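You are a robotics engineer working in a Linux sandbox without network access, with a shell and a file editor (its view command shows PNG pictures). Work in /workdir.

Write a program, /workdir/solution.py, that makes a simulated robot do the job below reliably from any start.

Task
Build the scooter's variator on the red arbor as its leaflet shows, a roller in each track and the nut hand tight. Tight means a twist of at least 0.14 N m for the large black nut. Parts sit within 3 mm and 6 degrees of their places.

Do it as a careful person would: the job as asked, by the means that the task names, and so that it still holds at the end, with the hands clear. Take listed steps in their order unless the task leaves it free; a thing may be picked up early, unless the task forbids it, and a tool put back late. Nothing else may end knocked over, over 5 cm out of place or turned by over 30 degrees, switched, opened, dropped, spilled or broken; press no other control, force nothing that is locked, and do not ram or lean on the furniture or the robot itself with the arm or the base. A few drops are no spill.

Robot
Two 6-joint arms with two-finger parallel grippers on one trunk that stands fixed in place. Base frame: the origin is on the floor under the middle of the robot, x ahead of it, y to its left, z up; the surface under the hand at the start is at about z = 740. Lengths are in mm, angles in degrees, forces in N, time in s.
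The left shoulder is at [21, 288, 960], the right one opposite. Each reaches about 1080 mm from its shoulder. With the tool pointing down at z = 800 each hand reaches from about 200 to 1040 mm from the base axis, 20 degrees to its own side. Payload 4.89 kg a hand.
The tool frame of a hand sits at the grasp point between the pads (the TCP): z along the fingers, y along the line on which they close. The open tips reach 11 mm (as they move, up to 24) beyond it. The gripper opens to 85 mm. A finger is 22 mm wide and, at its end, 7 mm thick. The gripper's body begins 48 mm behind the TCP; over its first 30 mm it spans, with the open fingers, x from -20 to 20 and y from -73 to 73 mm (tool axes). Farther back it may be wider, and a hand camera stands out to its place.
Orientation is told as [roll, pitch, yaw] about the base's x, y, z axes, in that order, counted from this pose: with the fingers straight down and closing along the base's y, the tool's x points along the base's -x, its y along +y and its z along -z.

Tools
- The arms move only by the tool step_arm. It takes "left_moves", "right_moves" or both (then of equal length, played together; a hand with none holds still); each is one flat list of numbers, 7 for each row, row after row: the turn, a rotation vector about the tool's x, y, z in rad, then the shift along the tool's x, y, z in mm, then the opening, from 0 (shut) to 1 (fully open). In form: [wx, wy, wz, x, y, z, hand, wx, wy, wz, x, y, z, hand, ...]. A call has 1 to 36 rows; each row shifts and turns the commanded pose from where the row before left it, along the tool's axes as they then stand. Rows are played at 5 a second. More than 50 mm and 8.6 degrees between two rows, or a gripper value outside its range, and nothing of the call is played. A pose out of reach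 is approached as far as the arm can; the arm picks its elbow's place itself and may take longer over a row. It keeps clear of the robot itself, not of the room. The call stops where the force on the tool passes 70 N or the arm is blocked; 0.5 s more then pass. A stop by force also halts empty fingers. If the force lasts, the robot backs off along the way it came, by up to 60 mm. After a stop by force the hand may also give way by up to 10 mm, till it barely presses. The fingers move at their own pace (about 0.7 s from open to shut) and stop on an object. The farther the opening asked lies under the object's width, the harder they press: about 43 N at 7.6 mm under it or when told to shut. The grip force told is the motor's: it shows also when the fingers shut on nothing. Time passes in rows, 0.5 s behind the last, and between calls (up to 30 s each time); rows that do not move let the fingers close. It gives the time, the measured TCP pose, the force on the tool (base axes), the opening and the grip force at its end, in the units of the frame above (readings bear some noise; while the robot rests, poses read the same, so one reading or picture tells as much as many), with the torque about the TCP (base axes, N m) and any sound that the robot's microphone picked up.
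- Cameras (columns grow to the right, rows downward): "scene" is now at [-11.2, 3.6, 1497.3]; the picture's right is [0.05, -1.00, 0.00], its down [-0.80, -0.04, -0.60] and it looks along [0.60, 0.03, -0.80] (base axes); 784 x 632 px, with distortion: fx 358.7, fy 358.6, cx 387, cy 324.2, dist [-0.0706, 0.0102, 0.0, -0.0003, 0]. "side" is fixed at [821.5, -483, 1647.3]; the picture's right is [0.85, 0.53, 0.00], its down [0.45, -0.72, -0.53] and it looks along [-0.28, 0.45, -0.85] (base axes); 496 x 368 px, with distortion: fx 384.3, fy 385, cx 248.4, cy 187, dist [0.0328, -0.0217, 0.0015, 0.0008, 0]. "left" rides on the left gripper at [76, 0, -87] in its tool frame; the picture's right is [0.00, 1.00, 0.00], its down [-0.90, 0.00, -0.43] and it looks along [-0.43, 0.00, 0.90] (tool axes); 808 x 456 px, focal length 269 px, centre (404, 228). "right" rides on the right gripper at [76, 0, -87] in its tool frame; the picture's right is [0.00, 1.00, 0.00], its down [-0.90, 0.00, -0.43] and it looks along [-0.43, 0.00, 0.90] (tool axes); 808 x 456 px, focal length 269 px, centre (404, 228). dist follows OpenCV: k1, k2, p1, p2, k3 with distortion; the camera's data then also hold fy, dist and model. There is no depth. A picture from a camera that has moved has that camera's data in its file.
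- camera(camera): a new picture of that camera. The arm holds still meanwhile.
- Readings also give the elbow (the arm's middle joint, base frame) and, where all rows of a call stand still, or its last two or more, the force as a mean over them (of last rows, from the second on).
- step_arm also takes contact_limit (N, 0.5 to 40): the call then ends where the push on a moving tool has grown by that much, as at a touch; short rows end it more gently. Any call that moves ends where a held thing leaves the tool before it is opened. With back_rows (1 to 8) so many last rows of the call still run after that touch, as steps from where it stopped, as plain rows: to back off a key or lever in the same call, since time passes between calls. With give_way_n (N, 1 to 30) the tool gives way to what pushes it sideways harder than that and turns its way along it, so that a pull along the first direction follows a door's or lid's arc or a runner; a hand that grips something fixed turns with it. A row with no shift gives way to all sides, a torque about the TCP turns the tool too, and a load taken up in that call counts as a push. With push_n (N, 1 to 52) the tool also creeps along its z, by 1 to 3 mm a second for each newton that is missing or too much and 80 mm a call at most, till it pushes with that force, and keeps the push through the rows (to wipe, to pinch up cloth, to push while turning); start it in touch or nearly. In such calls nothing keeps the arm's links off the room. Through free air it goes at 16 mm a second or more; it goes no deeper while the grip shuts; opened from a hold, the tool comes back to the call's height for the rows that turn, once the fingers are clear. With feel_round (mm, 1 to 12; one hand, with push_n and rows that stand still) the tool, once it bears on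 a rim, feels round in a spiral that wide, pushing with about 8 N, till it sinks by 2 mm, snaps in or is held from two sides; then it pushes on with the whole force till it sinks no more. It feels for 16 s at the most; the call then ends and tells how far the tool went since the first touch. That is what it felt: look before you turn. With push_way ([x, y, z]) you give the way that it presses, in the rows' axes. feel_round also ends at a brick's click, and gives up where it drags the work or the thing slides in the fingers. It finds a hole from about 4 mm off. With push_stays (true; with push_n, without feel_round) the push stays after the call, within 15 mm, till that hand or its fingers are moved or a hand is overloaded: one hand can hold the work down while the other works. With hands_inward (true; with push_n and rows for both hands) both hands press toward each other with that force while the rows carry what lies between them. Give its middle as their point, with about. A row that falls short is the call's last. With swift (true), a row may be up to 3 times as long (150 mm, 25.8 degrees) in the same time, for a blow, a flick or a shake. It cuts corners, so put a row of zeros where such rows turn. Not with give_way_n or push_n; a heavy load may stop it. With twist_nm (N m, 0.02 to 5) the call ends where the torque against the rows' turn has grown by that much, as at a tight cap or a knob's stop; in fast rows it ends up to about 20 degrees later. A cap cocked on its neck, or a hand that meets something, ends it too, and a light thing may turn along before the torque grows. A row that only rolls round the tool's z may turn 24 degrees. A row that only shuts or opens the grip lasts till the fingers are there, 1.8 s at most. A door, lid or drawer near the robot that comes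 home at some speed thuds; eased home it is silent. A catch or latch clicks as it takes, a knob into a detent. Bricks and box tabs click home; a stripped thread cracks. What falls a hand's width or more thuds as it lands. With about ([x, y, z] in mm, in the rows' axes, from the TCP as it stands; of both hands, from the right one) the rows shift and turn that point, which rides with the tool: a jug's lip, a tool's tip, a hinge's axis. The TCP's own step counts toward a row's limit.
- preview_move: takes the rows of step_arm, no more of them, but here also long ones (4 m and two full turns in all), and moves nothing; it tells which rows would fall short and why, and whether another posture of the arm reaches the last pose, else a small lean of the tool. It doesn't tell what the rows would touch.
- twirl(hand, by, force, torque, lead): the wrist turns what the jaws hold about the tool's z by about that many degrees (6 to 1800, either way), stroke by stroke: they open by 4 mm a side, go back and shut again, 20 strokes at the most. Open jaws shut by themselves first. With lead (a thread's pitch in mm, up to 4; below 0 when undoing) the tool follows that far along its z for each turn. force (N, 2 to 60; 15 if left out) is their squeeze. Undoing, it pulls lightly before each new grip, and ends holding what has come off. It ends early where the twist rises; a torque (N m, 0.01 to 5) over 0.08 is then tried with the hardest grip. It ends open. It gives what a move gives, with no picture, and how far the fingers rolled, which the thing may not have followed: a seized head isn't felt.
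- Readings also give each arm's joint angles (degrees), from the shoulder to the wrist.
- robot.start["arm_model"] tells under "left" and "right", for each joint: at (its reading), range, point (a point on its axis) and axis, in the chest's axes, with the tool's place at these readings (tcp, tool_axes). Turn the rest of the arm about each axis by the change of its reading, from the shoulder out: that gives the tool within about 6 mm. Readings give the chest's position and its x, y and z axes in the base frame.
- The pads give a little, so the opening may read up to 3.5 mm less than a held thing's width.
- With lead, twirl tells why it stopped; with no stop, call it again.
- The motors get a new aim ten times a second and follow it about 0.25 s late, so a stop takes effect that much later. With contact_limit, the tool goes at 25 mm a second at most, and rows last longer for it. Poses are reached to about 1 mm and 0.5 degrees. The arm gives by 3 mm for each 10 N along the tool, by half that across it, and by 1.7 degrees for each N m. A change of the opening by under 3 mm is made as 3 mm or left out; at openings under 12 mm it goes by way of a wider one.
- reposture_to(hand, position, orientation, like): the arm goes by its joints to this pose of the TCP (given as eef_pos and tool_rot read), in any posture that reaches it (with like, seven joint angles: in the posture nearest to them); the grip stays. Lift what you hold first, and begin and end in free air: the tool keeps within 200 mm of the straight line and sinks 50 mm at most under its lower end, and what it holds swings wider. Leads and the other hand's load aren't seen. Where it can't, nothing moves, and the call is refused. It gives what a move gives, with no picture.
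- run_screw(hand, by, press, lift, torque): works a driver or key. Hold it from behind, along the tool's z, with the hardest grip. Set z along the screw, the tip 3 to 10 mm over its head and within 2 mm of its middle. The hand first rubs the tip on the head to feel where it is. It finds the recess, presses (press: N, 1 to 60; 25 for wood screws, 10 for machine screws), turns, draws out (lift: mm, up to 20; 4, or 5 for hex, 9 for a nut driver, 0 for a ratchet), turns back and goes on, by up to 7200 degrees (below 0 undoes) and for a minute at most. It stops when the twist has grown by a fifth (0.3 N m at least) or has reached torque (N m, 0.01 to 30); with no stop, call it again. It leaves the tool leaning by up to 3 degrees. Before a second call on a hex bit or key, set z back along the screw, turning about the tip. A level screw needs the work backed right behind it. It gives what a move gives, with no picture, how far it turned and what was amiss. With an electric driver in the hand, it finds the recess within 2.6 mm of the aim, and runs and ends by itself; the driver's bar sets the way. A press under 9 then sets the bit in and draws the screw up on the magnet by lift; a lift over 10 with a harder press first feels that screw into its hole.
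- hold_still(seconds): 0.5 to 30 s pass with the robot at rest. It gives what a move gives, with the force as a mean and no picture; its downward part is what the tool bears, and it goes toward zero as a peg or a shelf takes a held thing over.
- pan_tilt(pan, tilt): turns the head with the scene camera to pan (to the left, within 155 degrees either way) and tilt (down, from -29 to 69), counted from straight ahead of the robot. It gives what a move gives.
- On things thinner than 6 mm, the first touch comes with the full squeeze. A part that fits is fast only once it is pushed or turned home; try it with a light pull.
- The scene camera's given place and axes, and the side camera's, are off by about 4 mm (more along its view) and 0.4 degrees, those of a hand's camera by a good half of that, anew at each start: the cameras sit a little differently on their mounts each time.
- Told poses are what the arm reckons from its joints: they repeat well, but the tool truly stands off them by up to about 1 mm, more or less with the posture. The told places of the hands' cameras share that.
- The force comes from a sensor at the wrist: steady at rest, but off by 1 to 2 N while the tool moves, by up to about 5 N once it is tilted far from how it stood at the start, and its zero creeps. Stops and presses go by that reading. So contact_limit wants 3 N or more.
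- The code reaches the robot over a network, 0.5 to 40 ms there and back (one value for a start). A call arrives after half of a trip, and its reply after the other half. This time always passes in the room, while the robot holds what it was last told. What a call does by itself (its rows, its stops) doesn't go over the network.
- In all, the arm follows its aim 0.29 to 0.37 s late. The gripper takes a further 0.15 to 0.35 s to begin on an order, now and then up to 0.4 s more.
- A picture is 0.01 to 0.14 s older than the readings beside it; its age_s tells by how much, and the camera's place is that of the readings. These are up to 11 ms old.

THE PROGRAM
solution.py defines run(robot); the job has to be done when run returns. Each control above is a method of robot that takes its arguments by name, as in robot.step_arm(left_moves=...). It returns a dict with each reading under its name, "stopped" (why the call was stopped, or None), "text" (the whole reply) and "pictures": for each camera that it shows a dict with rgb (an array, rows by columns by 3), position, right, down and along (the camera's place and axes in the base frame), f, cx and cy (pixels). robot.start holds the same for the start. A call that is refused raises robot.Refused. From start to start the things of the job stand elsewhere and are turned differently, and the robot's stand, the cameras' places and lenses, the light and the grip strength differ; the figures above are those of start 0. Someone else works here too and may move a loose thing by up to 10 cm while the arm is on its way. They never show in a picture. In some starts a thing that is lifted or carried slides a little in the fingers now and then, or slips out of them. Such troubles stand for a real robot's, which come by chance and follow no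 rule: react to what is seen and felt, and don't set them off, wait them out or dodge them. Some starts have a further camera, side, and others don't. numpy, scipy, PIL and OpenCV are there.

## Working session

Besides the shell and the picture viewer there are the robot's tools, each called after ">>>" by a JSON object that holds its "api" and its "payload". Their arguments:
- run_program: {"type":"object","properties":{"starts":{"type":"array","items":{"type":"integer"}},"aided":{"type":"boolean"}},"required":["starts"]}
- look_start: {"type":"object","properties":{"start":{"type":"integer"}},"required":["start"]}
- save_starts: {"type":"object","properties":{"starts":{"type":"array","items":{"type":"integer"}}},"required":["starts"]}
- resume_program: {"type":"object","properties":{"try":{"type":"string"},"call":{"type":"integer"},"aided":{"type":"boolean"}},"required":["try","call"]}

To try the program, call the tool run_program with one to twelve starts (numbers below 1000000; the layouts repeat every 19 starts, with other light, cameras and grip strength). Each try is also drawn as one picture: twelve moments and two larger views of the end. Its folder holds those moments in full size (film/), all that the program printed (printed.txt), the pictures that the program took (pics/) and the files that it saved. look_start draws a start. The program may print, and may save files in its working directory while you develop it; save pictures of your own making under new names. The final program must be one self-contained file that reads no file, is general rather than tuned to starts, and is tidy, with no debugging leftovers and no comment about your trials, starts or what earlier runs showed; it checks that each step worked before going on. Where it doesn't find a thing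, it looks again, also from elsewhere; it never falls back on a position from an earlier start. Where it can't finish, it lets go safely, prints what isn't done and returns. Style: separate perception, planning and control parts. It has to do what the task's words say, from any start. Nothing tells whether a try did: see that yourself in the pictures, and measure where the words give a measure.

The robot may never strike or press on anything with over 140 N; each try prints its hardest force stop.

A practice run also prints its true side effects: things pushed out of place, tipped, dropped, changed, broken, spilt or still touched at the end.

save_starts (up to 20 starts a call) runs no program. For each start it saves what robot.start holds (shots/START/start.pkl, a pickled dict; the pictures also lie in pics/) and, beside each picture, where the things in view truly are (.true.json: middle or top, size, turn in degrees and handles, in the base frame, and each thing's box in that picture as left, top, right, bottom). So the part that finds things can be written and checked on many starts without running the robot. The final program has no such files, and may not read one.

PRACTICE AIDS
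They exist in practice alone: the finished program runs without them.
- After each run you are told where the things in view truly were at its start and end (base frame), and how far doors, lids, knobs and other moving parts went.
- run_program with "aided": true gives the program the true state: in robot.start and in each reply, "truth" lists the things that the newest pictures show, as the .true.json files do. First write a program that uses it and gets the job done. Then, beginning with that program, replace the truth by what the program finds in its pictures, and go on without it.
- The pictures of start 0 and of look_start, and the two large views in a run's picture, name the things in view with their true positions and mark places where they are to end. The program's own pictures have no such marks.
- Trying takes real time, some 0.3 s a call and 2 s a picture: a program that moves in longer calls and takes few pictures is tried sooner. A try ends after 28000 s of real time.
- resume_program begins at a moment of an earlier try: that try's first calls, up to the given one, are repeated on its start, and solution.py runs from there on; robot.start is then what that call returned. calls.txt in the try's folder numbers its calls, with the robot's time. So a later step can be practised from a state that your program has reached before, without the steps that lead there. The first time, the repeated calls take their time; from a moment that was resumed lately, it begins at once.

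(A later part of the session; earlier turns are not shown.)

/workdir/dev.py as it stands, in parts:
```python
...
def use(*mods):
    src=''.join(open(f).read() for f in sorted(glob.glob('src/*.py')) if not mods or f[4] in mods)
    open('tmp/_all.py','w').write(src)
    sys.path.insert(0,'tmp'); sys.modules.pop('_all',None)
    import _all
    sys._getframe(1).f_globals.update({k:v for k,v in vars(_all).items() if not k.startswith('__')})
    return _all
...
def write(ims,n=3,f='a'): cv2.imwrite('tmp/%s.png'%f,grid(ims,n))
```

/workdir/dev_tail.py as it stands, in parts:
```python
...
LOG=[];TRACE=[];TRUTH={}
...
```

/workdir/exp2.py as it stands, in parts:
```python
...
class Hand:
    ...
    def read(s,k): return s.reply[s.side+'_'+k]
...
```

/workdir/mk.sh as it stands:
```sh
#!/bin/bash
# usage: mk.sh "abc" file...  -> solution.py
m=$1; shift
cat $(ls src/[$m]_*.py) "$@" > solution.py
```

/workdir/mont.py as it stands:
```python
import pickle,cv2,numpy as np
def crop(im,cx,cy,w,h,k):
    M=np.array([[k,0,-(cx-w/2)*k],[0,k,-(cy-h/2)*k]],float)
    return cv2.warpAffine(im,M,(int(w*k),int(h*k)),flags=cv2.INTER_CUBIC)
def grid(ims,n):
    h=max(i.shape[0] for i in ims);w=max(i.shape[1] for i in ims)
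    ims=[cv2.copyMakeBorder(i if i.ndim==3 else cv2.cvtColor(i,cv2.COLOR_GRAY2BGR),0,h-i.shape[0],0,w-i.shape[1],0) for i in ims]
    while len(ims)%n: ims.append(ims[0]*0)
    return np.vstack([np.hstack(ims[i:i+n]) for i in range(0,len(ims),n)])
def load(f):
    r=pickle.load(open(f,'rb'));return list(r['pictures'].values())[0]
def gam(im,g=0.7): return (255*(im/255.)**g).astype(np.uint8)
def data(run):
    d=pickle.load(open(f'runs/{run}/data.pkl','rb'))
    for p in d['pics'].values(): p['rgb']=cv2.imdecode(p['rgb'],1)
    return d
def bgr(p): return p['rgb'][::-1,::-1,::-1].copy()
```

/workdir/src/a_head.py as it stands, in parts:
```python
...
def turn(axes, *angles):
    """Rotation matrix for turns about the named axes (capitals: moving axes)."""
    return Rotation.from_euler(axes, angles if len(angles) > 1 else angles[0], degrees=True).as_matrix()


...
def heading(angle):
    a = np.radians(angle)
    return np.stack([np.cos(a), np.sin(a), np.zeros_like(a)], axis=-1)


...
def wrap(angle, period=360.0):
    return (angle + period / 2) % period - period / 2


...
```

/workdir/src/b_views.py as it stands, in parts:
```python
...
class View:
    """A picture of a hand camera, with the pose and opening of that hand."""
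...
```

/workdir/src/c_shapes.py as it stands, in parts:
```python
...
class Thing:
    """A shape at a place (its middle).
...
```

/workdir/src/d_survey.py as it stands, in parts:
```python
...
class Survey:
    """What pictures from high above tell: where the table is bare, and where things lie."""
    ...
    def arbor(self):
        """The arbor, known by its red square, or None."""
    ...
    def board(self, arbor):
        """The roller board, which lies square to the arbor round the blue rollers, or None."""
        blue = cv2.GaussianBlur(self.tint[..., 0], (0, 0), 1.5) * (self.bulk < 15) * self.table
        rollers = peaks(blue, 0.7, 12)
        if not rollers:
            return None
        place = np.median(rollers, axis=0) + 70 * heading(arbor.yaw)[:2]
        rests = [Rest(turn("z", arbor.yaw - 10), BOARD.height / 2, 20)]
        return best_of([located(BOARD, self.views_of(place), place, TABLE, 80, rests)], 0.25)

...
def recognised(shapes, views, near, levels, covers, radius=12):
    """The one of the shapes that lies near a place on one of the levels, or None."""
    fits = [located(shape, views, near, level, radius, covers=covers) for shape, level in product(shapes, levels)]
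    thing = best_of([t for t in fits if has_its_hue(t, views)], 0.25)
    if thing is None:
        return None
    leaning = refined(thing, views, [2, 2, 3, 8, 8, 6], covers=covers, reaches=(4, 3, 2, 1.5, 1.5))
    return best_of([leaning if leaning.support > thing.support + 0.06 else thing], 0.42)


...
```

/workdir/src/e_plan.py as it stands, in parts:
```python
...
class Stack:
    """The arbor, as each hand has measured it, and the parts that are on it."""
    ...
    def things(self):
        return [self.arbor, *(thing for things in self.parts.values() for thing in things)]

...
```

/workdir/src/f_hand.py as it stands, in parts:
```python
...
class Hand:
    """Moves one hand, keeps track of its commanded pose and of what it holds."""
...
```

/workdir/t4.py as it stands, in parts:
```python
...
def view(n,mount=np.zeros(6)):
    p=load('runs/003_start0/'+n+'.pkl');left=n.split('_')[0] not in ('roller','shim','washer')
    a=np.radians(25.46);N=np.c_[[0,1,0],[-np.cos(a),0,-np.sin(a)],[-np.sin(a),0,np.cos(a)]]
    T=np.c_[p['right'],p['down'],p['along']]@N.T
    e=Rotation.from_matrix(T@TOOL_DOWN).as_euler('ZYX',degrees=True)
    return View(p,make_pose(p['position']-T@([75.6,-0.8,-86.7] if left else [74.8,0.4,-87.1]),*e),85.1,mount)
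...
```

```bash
            shapes = (SHIM, WASHER) if on_peg else [shape for shape in HUES if spot.hue_gap(shape) < 0.7]
            thing = self.examine(spot.place, shapes)
            if thing and thing.shape in wanted and all(apart(thing.place, t.place) > 10 for t in self.loose):
                self.loose.append(thing)
            else:
                self.dead_ends.append(spot.place)
                vain += 1
        self.clutter = self.survey.clutter(self.things)

    def search(self):
        self.survey_table()
        self.add_large_parts()
        self.add_small_parts()

    def inspected(self, thing):
        """Measures a loose part anew."""
        found = self.examine(thing.place, [thing.shape], without=thing)
        self.loose.remove(thing)
        if found is None:
            self.last_place = thing.place
            raise Setback(f"the {thing.shape.name} is not where it was")
        self.loose.append(found)
        return found

    # ---- taking and putting down

    def untried(self, grasps):
        """The grasps unlike any that has failed, those of the working hand being preferred."""
        def fresh(g):
            return all(apart(g.pose, b.pose) > 6 or np.abs(wrap(g.pose[3:] - b.pose[3:])).max() > 15 for b in self.blocked)
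        return sorted(filter(fresh, grasps), key=lambda g: g.cost + 0.7 * (g.side != self.hand.side))

    def pick(self, grasp):
        hand, thing = self.use(grasp.side), grasp.thing
        self.travel(shifted(grasp.pose, 42 * UP), opening=grasp.opening)
        covers = [t for t in self.things if t is not thing and t.shape is not BOARD and apart(t.place, thing.place) < 130]
        now = refined(thing, [hand.look()], [0.7, 0.7, 0.1, 0.1, 0.1, 1], covers=covers, reaches=(2, 1.5))
        if now.support < 0.3:
            self.blocked.append(grasp)
            raise Setback(f"the {thing.shape.name} is not to be seen under the hand")
        goal = shifted(grasp.pose, now.place - thing.place)
        hand.line_up(at_height(goal, hand.aim[2]))
        short = hand.feel_down(goal[2])
        if short < 2.5:
            hand.set_fingers(grasp.width - grasp.squeeze)
        hand.held_width = hand.width
        if short >= 2.5 or abs(hand.width - grasp.width) > min(3.5, grasp.squeeze - 1.5):
            hand.set_fingers(grasp.opening)
            hand.rise(40)
            self.blocked.append(grasp)
            raise Setback(f"the fingers did not get hold of the {thing.shape.name}")
        view = hand.look()
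        hand.hold = in_fingers(now, view).seen_from(view.pose)
        self.loose.remove(thing)
        self.last_place = thing.place
        hand.rise(thing.shape.height if thing.foot > TABLE + 30 else 20)

    def check_hold(self):
        """Looks at the carried part; tells how far it has slid in the fingers."""
        hand = self.hand
        view, before = hand.look(), hand.hold
        hand.hold = still_in_fingers(hand.held, view).seen_from(view.pose)
        swing = Rotation.from_matrix(hand.hold.axes @ before.axes.T).magnitude()
        return float(np.linalg.norm(hand.hold.place - before.place)), np.degrees(swing)

    def put_down(self, flip=0.0):
        """Sets the held part on a free place of the table."""
        hand = self.hand
        attitude = flipped(hand.held, hand.pose[3], flip)
        places = free_places(self.survey, self.things, hand.aim)
        goal = table_pose(hand.arm, self.terrain(), places, hand.hold, attitude, hand.held_width)
        if goal is None:
            raise GiveUp(f"there is no room to put the {hand.hold.shape.name} down")
        self.last_place = goal
        self.travel(shifted(goal, 22 * UP))
        hand.feel_down(goal[2] - 3, step=2.0, limit=3.5)
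        self.loose.append(hand.held)
        hand.let_go(14)
        hand.rise(35)
        return self.loose[-1]

    def move_aside(self, thing):
        """Brings a small part, just measured, to a free place and, if it can, upright."""
        arms = [hand.arm for hand in self.hands.values()]
        grasps = self.untried(moving_grasps(thing, arms, self.terrain(thing)))
        if not grasps:
            self.blocked.clear()
            raise Setback(f"there is no way to take the {thing.shape.name}")
        self.pick(grasps[0])
        return self.put_down(grasps[0].flip)

    def small_parts_near(self, place, within, without=None):
        near = [t for t in self.loose if t.shape not in LARGE and t is not without and apart(t.place, place) < within]
        return sorted(near, key=lambda t: apart(t.place, place))

    def clear_arbor(self):
        """Takes away the small parts that the pulley face would cover or put out of reach."""
        while near := [t for t in self.small_parts_near(self.stack.arbor.place, ARBOR_ROOM)
                       if t.shape in (SLIDE, SLEEVE, NUT) or apart(t.place, self.stack.arbor.place) < 90]:
            self.move_aside(self.inspected(near[-1]))

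    def take(self, shape):
        """Picks up a part so that it can go on the arbor, first making room or setting it upright."""
        for _ in range(3):
            if any(thing.shape is shape for thing in self.loose):
                break
            self.search()
        else:
            raise GiveUp(f"no {shape.name} was found")
        thing = min((t for t in self.loose if t.shape is shape), key=lambda t: apart(t.place, self.stack.arbor.place))
        arms = {side: hand.arm for side, hand in self.hands.items()}
        for _ in range(6):
            thing = self.inspected(thing)
            on_top = self.small_parts_near(thing.place, shape.radius) if shape in LARGE else []
            grasp = next((g for g in self.untried(mounting_grasps(thing, arms.values(), self.terrain(thing)))
                          if seat_pose(arms[g.side], thing.seen_from(g.pose), self.stack.free_seats(shape, g.side))), None)
            if on_top:
                self.move_aside(self.inspected(on_top[0]))
            elif grasp and (grasp.cost < 6 or shape in LARGE):
                return self.pick(grasp)
            elif shape in LARGE:
                self.blocked.clear()
                raise Setback(f"there is no way to take the {shape.name}")
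            else:
                thing = self.move_aside(thing)
        raise Setback(f"the {shape.name} could not be set ready")

    # ---- building

    def over_seat(self):
        """The pose at which the held part is let go, and the one over it from which it is lowered."""
        hand = self.hand
        shape, tip = hand.hold.shape, self.stack.arbors[hand.side].point(0, 0, ARBOR.height)
        found = seat_pose(hand.arm, hand.hold, self.stack.free_seats(shape, hand.side))
        if found is None:
            raise Setback(f"the {shape.name} cannot be brought to its seat as it is held")
        goal, seat = found
        above = 24 if shape in (ROLLER, SLIDE) else tip[2] + 8 - seat.foot
        return (at_height(goal, max(goal[2] + LEAFLET[shape].drop, tip[2] - 46)), shifted(goal, above * UP))

    def lower_in(self, goal):
        """Feels the held part down to its depth, trying round about wherever it catches."""
        hand = self.hand
        step, centre, least, nudges = LEAFLET[hand.hold.shape], goal, np.inf, []
        gentle = hand.hold.shape in (ROLLER, SLIDE, PLATE, NUT)
        while (short := hand.feel_down(goal[2], step=2.0 if gentle else 3.5)) > step.enough:
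            if short < least - 4:
                centre, least, nudges = hand.aim, short, list(step.nudges)
            if not nudges:
                raise Setback(f"the {hand.hold.shape.name} does not go in")
            x, y, yaw = nudges.pop(0)
            hand.rise(4)
            aside = shifted(at_height(centre, hand.aim[2]), tool_axes(centre) @ [x, y, 0])
            hand.move(aside + [0, 0, 0, yaw, 0, 0])

    def screw_nut_on(self):
        for _ in range(4):
            if self.hand.twirl(900, force=20, torque=HAND_TIGHT, lead=THREAD_PITCH):
                self.tight = True
                return

    def put_in(self):
        """Brings the held part to its seat and lets it go there."""
        hand = self.hand
        shape, self.unchecked = hand.hold.shape, True
        self.last_place = self.stack.arbor.place
        self.travel(self.over_seat()[1])
        slid, swung = self.check_hold()
        if slid > 4 or swung > 6:
            raise Setback(f"the {shape.name} has slid in the fingers")
        goal, above = self.over_seat()
        hand.line_up(above)
        try:
            self.lower_in(goal)
            if shape is NUT:
                self.screw_nut_on()
            else:
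                hand.let_go(5.5 if shape is ROLLER else 8 if shape is SLIDE else 11)
        finally:
            hand.move(at_height(hand.aim, above[2] + 5), 12)

    def check_stack(self, shape):
        """Looks which seats of a kind of part are taken."""
        views = self.look_round(self.stack.arbor.point(0, 0, LEAFLET[shape].foot + 10))
        astray = read_stack(self.stack, shape, views, self.hand.side)
        self.loose += [thing for thing in astray if all(apart(thing.place, t.place) > 10 for t in self.loose)]
        self.unchecked = False

    def do_step(self, shape):
        """Puts all parts of one kind on the arbor; after a setback it looks again and goes on from there."""
        setbacks = 0
        while True:
            try:
                if self.hand.hold:
                    self.put_down()
                if self.unchecked:
                    self.check_stack(shape)
                if len(self.stack.parts[shape]) == LEAFLET[shape].count:
                    return
                if shape is FACE:
                    self.clear_arbor()
                self.take(shape)
                self.put_in()
            except Setback as why:
                setbacks += 1
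                if setbacks > 7 + LEAFLET[shape].count:
                    raise GiveUp(str(why)) from why

    def build(self):
        self.park()
        self.hand = self.hands["left"]
        self.find_fixtures()
        self.add_small_parts()
        if self.missing():
            self.search()
        for shape in LEAFLET:
            self.do_step(shape)

    def finish(self):
        """Puts down what is still held, and takes the hands away."""
        for action in (lambda: self.hand.hold and self.put_down(), self.park):
            try:
                action()
            except (Setback, GiveUp) as why:
                print("While clearing up:", why)

    def undone(self):
        left = [shape.name for shape, step in LEAFLET.items()
                if not self.stack or len(self.stack.parts[shape]) < step.count]
        return left + ([] if self.tight else ["tightening the nut"])


def run(robot):
    job = Job(robot)
    try:
        job.build()
    except (GiveUp, Setback, robot.Refused) as why:
        print("Stopped:", why)
    job.finish()
    print("Not done: " + ", ".join(job.undone()) if job.undone() else "The variator is built and its nut is hand tight.")
E
cat >> src/d_survey.py <<'E'


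def read_stack(stack, shape, views, side):
    """Notes which seats of a kind of part are taken; gives the parts that are on the stack but astray."""
    arbor = stack.arbors[side]
    if shape in (ROLLER, SLIDE):
        carrier = CUP if shape is ROLLER else PLATE
        stack.parts[carrier] = [sought(stack.parts[carrier][0], views, shift_grid(2.5, 0.5), spins(20),
                                       [0.7, 0.7, 0.3, 0.2, 0.2, 3], covers=[arbor, *stack.parts[shape]])]
    stack.parts[shape], astray = [], []
    for seat in stack.seats(shape, side):
        if shape in (ROLLER, SLIDE):
            covers = [arbor, *stack.parts[PLATE]]
            thing = sought(seat, views, shift_grid(3, 0.6), spins(0), [1.5, 1.5, 1.5, 3, 3, 3], covers=covers)
        else:
            heights = np.arange(-2, ARBOR.height - LEAFLET[shape].foot + 2, 0.7)
            turns = spins(shape.rests[0].period / 2, step=2)
            thing = sought(seat, views, shift_grid(1.2, 0.6, heights), turns, [1, 1, 1, 2, 2, 3], covers=[arbor])
        if thing.support > 0.4 and has_its_hue(thing, views):
            seated = abs(thing.place[2] - seat.place[2]) < 2.5 and thing.lean < 6
            (stack.parts[shape] if seated else astray).append(thing)
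    return astray
E
cat > dev_tail.py <<'E'


# ---- development only
import pickle, time, traceback, sys
np.set_printoptions(suppress=True,legacy='1.25',linewidth=200)
LOG=[];TRACE=[];TRUTH={}
def note(*a): TRACE.append('#%d '%len(LOG)+' '.join(str(x) for x in a))
class Recorder:
    def __init__(s,robot): s.robot=robot;s.start=robot.start;s.Refused=robot.Refused
    def __getattr__(s,name):
        def call(**kw):
            r=getattr(s.robot,name)(**kw)
            q={k:v for k,v in r.items() if k not in('text','pictures','arm_model')}
            if name=='camera': q['pictures']={k:{**p,'rgb':None} for k,p in r['pictures'].items()};TRUTH['now']=r.get('truth') or []
            else: q.pop('truth',None)
            LOG.append((name,kw,q))
            if r.get('stopped') and 'as much as was asked' not in r['stopped']: note('  STOP',r['stopped'][:110])
            return r
        return call
def show(x,truth=True):
    if isinstance(x,Thing):
        t=min(TRUTH.get('now') or [None],key=lambda t:t and np.linalg.norm(t['centre']-x.place))
        tt=''
        if truth and t and np.linalg.norm(t['centre']-x.place)<25: tt=' ~%s%s y%d t%d'%(t['name'][-9:],(x.place-t['centre']).round(1).tolist(),t['yaw'],t['tilt'])
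        return '<%s %s y%.1f l%.1f s%.2f%s>'%(x.shape.name.split()[-1],x.place.round(1).tolist(),x.yaw,x.lean,x.support,tt)
    if isinstance(x,Grasp): return '{%s %s w%.0f/%.0f c%.1f f%d}'%(x.side[0],x.pose.round(1).tolist()[:5],x.width,x.opening,x.cost,x.flip)
    if isinstance(x,Shape): return x.name.split()[-1]
    if isinstance(x,np.ndarray): return str(x.round(1).tolist())
    if isinstance(x,(list,tuple)): return '['+' '.join(show(y) for y in x)+']'
    if isinstance(x,float): return '%.1f'%x
    if isinstance(x,(View,Job,Hand,Stack)): return ''
    return str(x)
def traced(owner,name,args=True,extra=None):
    f=owner[name] if isinstance(owner,dict) else getattr(owner,name)
    def g(*a,**k):
        if args=='before': note(name,show(a[1:]))
        r=f(*a,**k)
        if args!='before': note(' ',name,show(a[1:2]) if args else '','->',show(r),extra(r,*a) if extra else '')
        return r
    if isinstance(owner,dict): owner[name]=g
    else: setattr(owner,name,g)
G=globals()
for n in('do_step','pick','put_down','survey_table'): traced(Job,n,'before')
traced(Job,'examine');traced(Job,'check_hold',False,lambda r,j:show(j.hand.held))
traced(Job,'find_fixtures',False,lambda r,j:show([*j.stack.arbors.values(),j.board,*j.loose])+show([h.mount for h in j.hands.values()]))
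traced(Hand,'feel_down',True,lambda r,h,*a:'%s F%s w%.1f'%(show(h.pose),h.reply[h.side+'_force'],h.width))
traced(Hand,'twirl',True,lambda r,h,*a:'%s %s'%(show(h.pose),h.reply.get('fingers rolled')))
traced(G,'in_fingers',False,lambda r,t,v:'w%.1f in tool %s'%(v.width,show(r.seen_from(v.pose).place)))
traced(G,'read_stack',False,lambda r,st,shape,vs,side:show(st.parts[shape]+(st.parts[CUP] if shape is ROLLER else st.parts[PLATE] if shape is SLIDE else [])))
_init=Setback.__init__
def _noted(s,*a): note('SETBACK',*a);_init(s,*a)
Setback.__init__=_noted
_run=run
def run(robot):
    t0=time.time();c0=time.process_time()
    try: _run(Recorder(robot))
    except Exception: print(traceback.format_exc()[-900:]);note(traceback.format_exc())
    finally:
        open('trace.txt','w').write('\n'.join(TRACE)+'\n')
        pickle.dump(({k:v for k,v in robot.start.items() if k!='pictures'},LOG),open('log.pkl','wb'))
        print('calls',len(LOG),'real %.0f cpu %.0f'%(time.time()-t0,time.process_time()-c0),'setbacks',[l.split('SETBACK')[1][:60] for l in TRACE if 'SETBACK' in l][:8])
E
./mk.sh a-g dev_tail.py; python -c "import solution" && wc -l solution.py
```

```text
1800 solution.py
```

```bash
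cd /workdir && wc -l src/*.py dev_tail.py solution.py
python -c "import solution; print('ok')"
```

```text
    93 src/a_head.py
   190 src/b_views.py
   392 src/c_shapes.py
   209 src/d_survey.py
   349 src/e_plan.py
   109 src/f_hand.py
   397 src/g_job.py
    61 dev_tail.py
  1800 solution.py
  3600 total
ok
```

>>> {"api": "run_program", "payload": {"starts": [1], "aided": true}}

```text
start 1: the program ran to its end; ended at 891 s after 608 calls; force stops 0; side effects: none; picture: runs/018_start1/film.png
truly, at the start (base frame, mm): vaned pulley face middle [519.0, 95.0, 757.0], turned 141.0 degrees; ribbed roller cup middle [579.0, 277.0, 760.0], turned 85.0 degrees; notched ramp plate middle [736.0, 134.0, 746.0], turned 85.0 degrees; starter gear middle [790.0, 310.0, 745.0], turned 46.0 degrees; wide copper shim middle [753.0, -231.0, 760.0], turned -90.0 degrees; steel drive sleeve middle [726.0, -125.0, 755.0], turned -52.0 degrees; gold washer middle [754.0, -334.0, 760.0], turned -90.0 degrees; blue roller weight middle [575.0, -238.0, 759.0], turned 0.0 degrees; blue roller weight middle [576.0, -308.0, 759.0], turned 0.0 degrees; blue roller weight middle [576.0, -378.0, 759.0], turned 0.0 degrees; blue roller weight middle [625.0, -237.0, 759.0], turned 0.0 degrees; blue roller weight middle [626.0, -307.0, 759.0], turned 0.0 degrees; blue roller weight middle [626.0, -377.0, 759.0], turned 0.0 degrees; cream slide piece middle [773.0, -39.0, 749.0], turned -3.0 degrees; cream slide piece middle [843.0, -331.0, 749.0], turned 145.0 degrees; cream slide piece middle [400.0, -243.0, 749.0], turned -91.0 degrees
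truly, at the end (base frame, mm): vaned pulley face middle [626.0, -60.0, 793.0], turned 131.0 degrees; ribbed roller cup middle [579.0, 277.0, 760.0], turned 85.0 degrees; notched ramp plate middle [736.0, 134.0, 746.0], turned 85.0 degrees; starter gear middle [790.0, 310.0, 745.0], turned 46.0 degrees; wide copper shim middle [753.0, -231.0, 760.0], turned -90.0 degrees; steel drive sleeve middle [779.0, -148.0, 755.0], turned -52.0 degrees; gold washer middle [754.0, -334.0, 760.0], turned -90.0 degrees; blue roller weight middle [575.0, -238.0, 759.0], turned 0.0 degrees; blue roller weight middle [576.0, -308.0, 759.0], turned 0.0 degrees; blue roller weight middle [576.0, -378.0, 759.0], turned 0.0 degrees; blue roller weight middle [625.0, -237.0, 759.0], turned 0.0 degrees; blue roller weight middle [626.0, -307.0, 759.0], turned 0.0 degrees; blue roller weight middle [626.0, -377.0, 759.0], turned 0.0 degrees; cream slide piece middle [773.0, -39.0, 749.0], turned -3.0 degrees; cream slide piece middle [843.0, -331.0, 749.0], turned 145.0 degrees; cream slide piece middle [400.0, -243.0, 749.0], turned -91.0 degrees
Stopped: no copper shim was found
Not done: copper shim, drive sleeve, roller cup, roller, ramp plate, slide piece, starter gear, gold washer, nut, tightening the nut
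calls 608 real 765 cpu 98 setbacks []
```

```bash
cd /workdir && cut -c1-260 runs/018_start1/trace.txt | head -70; ls runs/018_start1/pics | wc -l
```

```text
#2 survey_table []
#59   find_fixtures  -> None [<arbor [626.4, -60.4, 811.1] y-1.5 l0.0 s0.79> <arbor [625.9, -60.1, 810.9] y-1.5 l0.0 s0.73> <board [656.7, -319.6, 751.2] y90.5 l0.2 s0.61> <face [519.2, 96.4, 755.7] y0.4 l0.0 s0.81 ~lley face[0.2, 1.4, -1.3] y141 t0> <cup [580
#66   examine [[580.9, -238.0]] -> None 
#72   examine [[684.4, -237.1]] -> None 
#78   examine [[724.0, -126.0]] -> None 
#85   examine [[626.0, -236.0]] -> <roller [626.1, -236.9, 757.4] y0.3 l0.0 s0.57 ~er weight[1.1, 0.1, -1.6] y0 t90> 
#92   examine [[628.0, -306.0]] -> <roller [626.4, -307.3, 757.3] y0.2 l0.0 s0.55 ~er weight[0.4, -0.3, -1.7] y0 t90> 
#99   examine [[576.0, -306.0]] -> <roller [576.3, -307.2, 757.5] y1.3 l0.0 s0.56 ~er weight[0.3, 0.8, -1.5] y0 t90> 
#106   examine [[628.0, -378.0]] -> <roller [626.8, -377.4, 756.9] y0.5 l0.0 s0.59 ~er weight[0.8, -0.4, -2.1] y0 t90> 
#113   examine [[576.0, -380.0]] -> <roller [576.9, -377.7, 756.9] y0.6 l0.0 s0.54 ~er weight[0.9, 0.3, -2.1] y0 t90> 
#120   examine [[772.0, -38.0]] -> <piece [773.1, -39.4, 748.0] y-3.1 l0.0 s0.67 ~ide piece[0.1, -0.4, -1.0] y-3 t0> 
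#127   examine [[844.0, -332.0]] -> <piece [842.7, -331.2, 748.1] y144.7 l0.1 s0.61 ~ide piece[-0.3, -0.2, -0.9] y145 t0> 
#134   examine [[400.0, -240.0]] -> <piece [399.7, -243.5, 748.2] y-90.8 l0.0 s0.61 ~ide piece[-0.3, -0.5, -0.8] y-91 t0> 
#142   examine [[648.0, -72.0]] -> None 
#149   examine [[638.0, -38.0]] -> None 
#155   examine [[758.0, -220.0]] -> None 
#162   examine [[478.0, -398.0]] -> <nut [477.9, -398.9, 745.4] y23.1 l0.1 s0.69> 
#170   examine [[734.0, -532.0]] -> None 
#178   examine [[690.0, -512.0]] -> None 
#178 survey_table []
#225   examine [[604.0, -50.0]] -> None 
#233   examine [[784.0, -150.0]] -> <sleeve [779.3, -148.2, 754.4] y0.1 l0.2 s0.64 ~ve sleeve[0.3, -0.2, -0.6] y-52 t0> 
#240   examine [[756.0, -242.0]] -> None 
#247   examine [[684.4, -237.1]] -> None 
#253   examine [[580.9, -238.0]] -> None 
#261   examine [[608.0, -78.0]] -> None 
#268   examine [[606.0, -120.0]] -> None 
#275   examine [[760.0, -322.0]] -> <washer [757.6, -332.3, 750.7] y2.2 l0.0 s0.46 ~ld washer[3.6, 1.7, -9.3] y-90 t0> 
#283   examine [[736.0, -470.0]] -> None 
#290   examine [[758.0, -220.0]] -> None 
#290 do_step [face]
#297   examine [[519.2, 96.4, 755.7]] -> <face [518.7, 95.4, 756.1] y-0.2 l0.2 s0.85 ~lley face[-0.3, 0.4, -0.9] y141 t0> 
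#297 pick [{r [518.7, 95.4, 790.9, 39.8, 0.0] w30/44 c0.6 f0}]
#304   feel_down [790.9] -> -0.1 [518.0, 94.8, 790.8, 39.5, 0.1, 0.2] F[-0.4, 0.2, 1.0] w43.9
#307   in_fingers  -> <face [519.2, 95.7, 756.2] y-0.2 l0.1 s0.86 ~lley face[0.2, -0.3, -0.8] y152 t0> w28.3 in tool [-0.9, -0.3, 37.0]
#311   check_hold  -> [0.4 0.1] <face [625.1, -59.8, 906.3] y-21.6 l0.3 s0.83 ~lley face[0.1, 0.2, -0.7] y131 t0>
#315   feel_down [836.1] -> -1.3 [625.7, -60.0, 834.8, 18.4, 0.1, 0.3] F[-0.4, 0.5, -1.2] w28.3
#324   read_stack  -> [] [<face [626.4, -60.3, 792.1] y179.8 l0.1 s0.78 ~lley face[0.4, -0.3, -0.9] y131 t0>]
#324 do_step [shim]
#324 survey_table []
#365   examine [[1036.0, -304.0]] -> None 
#371   examine [[758.0, -242.0]] -> None 
#372   examine [[1018.0, 410.0]] -> None 
#379   examine [[604.0, 12.0]] -> <washer [608.6, -1.3, 740.8] y-0.0 l3.6 s0.43> 
#386   examine [[686.0, 10.0]] -> None 
#394   examine [[786.0, -202.0]] -> None 
#401   examine [[566.0, -464.0]] -> None 
#408   examine [[560.0, -436.0]] -> None 
#408 survey_table []
#455   examine [[686.0, -72.0]] -> None 
#462   examine [[746.0, -234.0]] -> None 
#470   examine [[648.0, -114.0]] -> None 
#478   examine [[590.0, -120.0]] -> None 
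#486   examine [[552.0, -84.0]] -> None 
#493   examine [[564.0, 14.0]] -> None 
#501   examine [[554.0, -44.0]] -> None 
#509   examine [[776.0, -198.0]] -> None 
#509 survey_table []
#556   examine [[620.0, -118.0]] -> None 
#563   examine [[574.0, -74.0]] -> None 
#571   examine [[674.0, -530.0]] -> None 
#578   examine [[734.0, -490.0]] -> None 
#585   examine [[716.0, -468.0]] -> None 
#592   examine [[686.0, -466.0]] -> None 
#599   examine [[704.0, -498.0]] -> None 
#607   examine [[658.0, -424.0]] -> None 
350
```

```bash
cd /workdir && cat > ed.py <<'E'
class F:
    def __init__(s,k):
        import glob
        s.n=glob.glob('src/%s_*.py'%k)[0] if len(k)==1 else k
    @property
    def t(s): return open(s.n).read()
    def rep(s,a,b):
        t=s.t;assert t.count(a)==1,(t.count(a),a);open(s.n,'w').write(t.replace(a,b));return s
    def between(s,a,b,new):
        t=s.t;assert t.count(a)==1,(t.count(a),a);i=t.index(a);j=t.index(b,i+1) if b else len(t);open(s.n,'w').write(t[:i]+new+t[j:]);return s
A,B,C,D,E,H,G=(F(k) for k in 'abcdefg');T=F('dev_tail.py')
E
python - <<'E'
from ed import *
D.rep('turn("z", arbor.yaw - 10)','turn("z", wrap(arbor.yaw, 90) - 10)').rep("70 * heading(arbor.yaw)[:2]","70 * heading(wrap(arbor.yaw, 90))[:2]")
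D.rep("else thing], 0.42)","else thing], 0.46)")
T.rep("            r=getattr(s.robot,name)(**kw)\n","            t0=time.time();r=getattr(s.robot,name)(**kw);SPENT[name]=SPENT.get(name,0)+time.time()-t0\n")
T.rep("LOG=[];","SPENT={};CALLS=[];LOG=[];")
T.rep("_init=Setback","""_look=Hand.look
def look(s):
    v=_look(s);v.tag=(len(LOG),s.side,v.pose,v.width);v.hand=s;return v
Hand.look=look
def plain(x):
    if isinstance(x,View): return ('#view',*x.tag,x.hand.mount,x.hand.wood_hue)
    if isinstance(x,Thing): return ('#thing',x.shape.name,x.place,x.axes,x.support,x.evidence)
    if isinstance(x,Shape): return ('#shape',x.name)
    if isinstance(x,Stack): return ('#stack',plain(list(x.arbors.values())),plain(x.things[1:]))
    if isinstance(x,Survey): return None
    if isinstance(x,(list,tuple)): return [plain(y) for y in x]
    return x
def kept(name):
    f=G[name]
    def g(*a,**k):
        p=plain(a);r=f(*a,**k);CALLS.append((len(LOG),name,p,{n:plain(v) for n,v in k.items()},plain(r)));return r
    G[name]=g
for n in('recognised','in_fingers','still_in_fingers','read_stack'): kept(n)
_sv=Survey.__init__
def _svi(s,views): _sv(s,views);CALLS.append((len(LOG),'Survey',[plain(views)],{},None))
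Survey.__init__=_svi
_init=Setback""")
T.rep("if k!='pictures'},LOG)","if k!='pictures'},LOG,CALLS)").rep("'setbacks',","{k[:3]:round(v) for k,v in SPENT.items()},'setbacks',")
E
cat > rl.py <<'E'
# offline access to a recorded run:  R=Run('019_start1'); R.call(n) -> (name,args,kw,result); R.view(n)
from dev import *
import os
M=use()
SH={v.name:v for v in vars(M).values() if isinstance(v,M.Shape)}
class Run:
    def __init__(s,run):
        s.dir=glob.glob('runs/%s*'%run)[0] if not os.path.isdir('runs/'+run) else 'runs/'+run
        s.start,s.log,s.calls=pickle.load(open(s.dir+'/log.pkl','rb'));s.cache={}
    def truth(s,n):
        while s.log[n-1][0]!='camera': n-=1
        return s.log[n-1][2].get('truth') or []
    def rgb(s,n,side): return cv2.imread(glob.glob('%s/pics/%03d_%s.png'%(s.dir,n,side))[0])[...,::-1]
    def un(s,x):
        if isinstance(x,tuple) and x and isinstance(x[0],str):
            if x[0]=='#view':
                _,n,side,pose,w,mount,hue=x
                if n not in s.cache:
                    if len(s.cache)>24: s.cache.clear()
                    p=dict(s.log[n-1][2]['pictures'][side]);p['rgb']=s.rgb(n,side);s.cache[n]=v=M.View(p,pose,w,mount,hue);v.n=n;v.side=side
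                return s.cache[n]
            if x[0]=='#thing': return M.Thing(SH[x[1]],*x[2:])
            if x[0]=='#shape': return SH[x[1]]
            if x[0]=='#stack':
                st=M.Stack(dict(zip(M.SIDES,s.un(x[1]))))
                for t in s.un(x[2]): st.parts[t.shape].append(t)
                return st
        if isinstance(x,list): return [s.un(y) for y in x]
        return x
    def get(s,c): return c[1],s.un(c[2]),{k:s.un(v) for k,v in c[3].items()},s.un(c[4])
    def call(s,n,name=None): return s.get(min((c for c in s.calls if name in(None,c[1])),key=lambda c:abs(c[0]-n)))
    def each(s,name): 
        for c in s.calls:
            if c[1]==name: yield (c[0],*s.get(c)[1:])
def near_truth(R,n,p):
    t=min(R.truth(n) or [None],key=lambda t:t and np.linalg.norm(t['centre']-p));return t
E
./mk.sh a-g dev_tail.py; python -c "import solution"
```

```text
(no output)
```

>>> {"api": "run_program", "payload": {"starts": [1,0,13], "aided": true}}

```text
start 1: the program ran to its end; ended at 1565 s after 1111 calls; force stops 0; side effects: none; picture: runs/019_start1/film.png
truly, at the start (base frame, mm): vaned pulley face middle [519.0, 95.0, 757.0], turned 141.0 degrees; ribbed roller cup middle [579.0, 277.0, 760.0], turned 85.0 degrees; notched ramp plate middle [736.0, 134.0, 746.0], turned 85.0 degrees; starter gear middle [790.0, 310.0, 745.0], turned 46.0 degrees; wide copper shim middle [753.0, -231.0, 760.0], turned -90.0 degrees; steel drive sleeve middle [726.0, -125.0, 755.0], turned -52.0 degrees; gold washer middle [754.0, -334.0, 760.0], turned -90.0 degrees; blue roller weight middle [575.0, -238.0, 759.0], turned 0.0 degrees; blue roller weight middle [576.0, -308.0, 759.0], turned 0.0 degrees; blue roller weight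 middle [576.0, -378.0, 759.0], turned 0.0 degrees; blue roller weight middle [625.0, -237.0, 759.0], turned 0.0 degrees; blue roller weight middle [626.0, -307.0, 759.0], turned 0.0 degrees; blue roller weight middle [626.0, -377.0, 759.0], turned 0.0 degrees; cream slide piece middle [773.0, -39.0, 749.0], turned -3.0 degrees; cream slide piece middle [843.0, -331.0, 749.0], turned 145.0 degrees; cream slide piece middle [400.0, -243.0, 749.0], turned -91.0 degrees
truly, at the end (base frame, mm): vaned pulley face middle [625.0, -60.0, 793.0], turned 131.0 degrees; ribbed roller cup middle [624.0, -60.0, 831.0], turned 31.0 degrees; notched ramp plate middle [736.0, 134.0, 746.0], turned 85.0 degrees; starter gear middle [790.0, 310.0, 745.0], turned 46.0 degrees; wide copper shim middle [625.0, -60.0, 811.0], turned -69.0 degrees; steel drive sleeve middle [625.0, -60.0, 827.0], turned -58.0 degrees; gold washer middle [754.0, -334.0, 760.0], turned -90.0 degrees; blue roller weight middle [599.0, -76.0, 831.0], turned 31.0 degrees; blue roller weight middle [576.0, -308.0, 759.0], turned 0.0 degrees; blue roller weight middle [576.0, -378.0, 759.0], turned 0.0 degrees; blue roller weight middle [649.0, -46.0, 831.0], turned 31.0 degrees; blue roller weight middle [478.0, -37.0, 749.0], turned 24.0 degrees; blue roller weight middle [626.0, -377.0, 759.0], turned 0.0 degrees; cream slide piece middle [773.0, -39.0, 749.0], turned -3.0 degrees; cream slide piece middle [843.0, -331.0, 749.0], turned 145.0 degrees; cream slide piece middle [400.0, -243.0, 749.0], turned -91.0 degrees
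Stopped: the roller does not go in
Not done: roller, ramp plate, slide piece, starter gear, gold washer, nut, tightening the nut
calls 1111 real 1568 cpu 61 {'ste': 1398, 'cam': 109} setbacks [' the roller does not go in', ' the roller does not go in', ' the roller does not go in', ' the roller does not go in', ' the roller has slid in the fingers', ' the roller has slid in the fingers', ' the roller does not go in', ' the roller does not go in']

start 0: the program ran to its end; ended at 1428 s after 994 calls; force stops 0; side effects: none; picture: runs/019_start0/film.png
truly, at the start (base frame, mm): vaned pulley face middle [429.0, 74.0, 757.0], turned -81.0 degrees; ribbed roller cup middle [426.0, 348.0, 760.0], turned 135.0 degrees; notched ramp plate middle [696.0, 192.0, 746.0], turned 163.0 degrees; starter gear middle [843.0, 303.0, 745.0], turned 98.0 degrees; wide copper shim middle [719.0, -186.0, 760.0], turned -94.0 degrees; steel drive sleeve middle [719.0, -81.0, 755.0], turned 23.0 degrees; gold washer middle [711.0, -289.0, 760.0], turned -94.0 degrees; blue roller weight middle [542.0, -177.0, 759.0], turned -4.0 degrees; blue roller weight middle [536.0, -247.0, 759.0], turned -4.0 degrees; blue roller weight middle [531.0, -317.0, 759.0], turned -4.0 degrees; blue roller weight middle [592.0, -181.0, 759.0], turned -4.0 degrees; blue roller weight middle [586.0, -251.0, 759.0], turned -4.0 degrees; blue roller weight middle [581.0, -321.0, 759.0], turned -4.0 degrees; cream slide piece middle [584.0, 117.0, 749.0], turned 85.0 degrees; cream slide piece middle [671.0, -226.0, 759.0], turned -50.0 degrees; cream slide piece middle [699.0, 6.0, 749.0], turned 27.0 degrees
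truly, at the end (base frame, mm): vaned pulley face middle [591.0, -8.0, 793.0], turned -74.0 degrees; ribbed roller cup middle [591.0, -10.0, 831.0], turned 149.0 degrees; notched ramp plate middle [591.0, -9.0, 847.0], turned 149.0 degrees; starter gear middle [591.0, -9.0, 858.0], turned 69.0 degrees; wide copper shim middle [591.0, -9.0, 811.0], turned -83.0 degrees; steel drive sleeve middle [591.0, -9.0, 826.0], turned 42.0 degrees; gold washer middle [690.0, -222.0, 751.0], turned -91.0 degrees; blue roller weight middle [617.0, 4.0, 831.0], turned 29.0 degrees; blue roller weight middle [566.0, 5.0, 831.0], turned 149.0 degrees; blue roller weight middle [591.0, 19.0, 831.0], turned 89.0 degrees; blue roller weight middle [566.0, -24.0, 831.0], turned -151.0 degrees; blue roller weight middle [616.0, -24.0, 831.0], turned -29.0 degrees; blue roller weight middle [591.0, -39.0, 831.0], turned -91.0 degrees; cream slide piece middle [548.0, -9.0, 846.0], turned 179.0 degrees; cream slide piece middle [612.0, -47.0, 846.0], turned -60.0 degrees; cream slide piece middle [613.0, 28.0, 846.0], turned 60.0 degrees
Stopped: the fingers did not get hold of the gold washer
Not done: gold washer, nut, tightening the nut
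calls 994 real 1238 cpu 88 {'ste': 1025, 'cam': 128} setbacks [' the pulley face slipped from the fingers', ' the roller cup slipped from the fingers', ' the roller has slid in the fingers', ' the slide piece has slid in the fingers', ' the fingers did not get hold of the gold washer', ' the gold washer slipped from the fingers', ' the fingers did not get hold of the gold washer', ' the fingers did not get hold of the gold washer']

start 13: the program ran to its end; ended at 1582 s after 983 calls; force stops 0; side effects: none; picture: runs/019_start13/film.png
truly, at the start (base frame, mm): vaned pulley face middle [571.0, 137.0, 757.0], turned -179.0 degrees; ribbed roller cup middle [549.0, 324.0, 760.0], turned -120.0 degrees; notched ramp plate middle [753.0, -2.0, 746.0], turned -173.0 degrees; starter gear middle [712.0, 212.0, 745.0], turned -75.0 degrees; wide copper shim middle [764.0, -189.0, 760.0], turned -86.0 degrees; steel drive sleeve middle [533.0, -93.0, 751.0], turned -86.0 degrees; gold washer middle [771.0, -292.0, 760.0], turned -86.0 degrees; blue roller weight middle [587.0, -206.0, 759.0], turned 4.0 degrees; blue roller weight middle [592.0, -276.0, 759.0], turned 4.0 degrees; blue roller weight middle [597.0, -346.0, 759.0], turned 4.0 degrees; blue roller weight middle [637.0, -203.0, 759.0], turned 4.0 degrees; blue roller weight middle [642.0, -272.0, 759.0], turned 4.0 degrees; blue roller weight middle [647.0, -342.0, 759.0], turned 4.0 degrees; cream slide piece middle [603.0, -230.0, 759.0], turned 4.0 degrees; cream slide piece middle [864.0, -313.0, 749.0], turned 111.0 degrees; cream slide piece middle [529.0, -380.0, 749.0], turned 156.0 degrees
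truly, at the end (base frame, mm): vaned pulley face middle [627.0, -38.0, 793.0], turned 177.0 degrees; ribbed roller cup middle [627.0, -37.0, 831.0], turned 163.0 degrees; notched ramp plate middle [626.0, -37.0, 847.0], turned 163.0 degrees; starter gear middle [626.0, -37.0, 858.0], turned -99.0 degrees; wide copper shim middle [627.0, -38.0, 810.0], turned -85.0 degrees; steel drive sleeve middle [627.0, -37.0, 826.0], turned -73.0 degrees; gold washer middle [626.0, -38.0, 864.0], turned 0.0 degrees; blue roller weight middle [606.0, -56.0, 831.0], turned -137.0 degrees; blue roller weight middle [599.0, -30.0, 831.0], turned 163.0 degrees; blue roller weight middle [633.0, -66.0, 831.0], turned -77.0 degrees; blue roller weight middle [649.0, -18.0, 831.0], turned -136.0 degrees; blue roller weight middle [655.0, -45.0, 831.0], turned -17.0 degrees; blue roller weight middle [621.0, -9.0, 831.0], turned 103.0 degrees; cream slide piece middle [639.0, 3.0, 846.0], turned 73.0 degrees; cream slide piece middle [657.0, -69.0, 846.0], turned -48.0 degrees; cream slide piece middle [585.0, -47.0, 846.0], turned -167.0 degrees
The variator is built and its nut is hand tight.
calls 983 real 1549 cpu 83 {'ste': 1169, 'cam': 123, 'twi': 176} setbacks [' the roller cup slipped from the fingers', ' the roller has slid in the fingers', ' the roller has slid in the fingers', ' the slide piece does not go in']
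```

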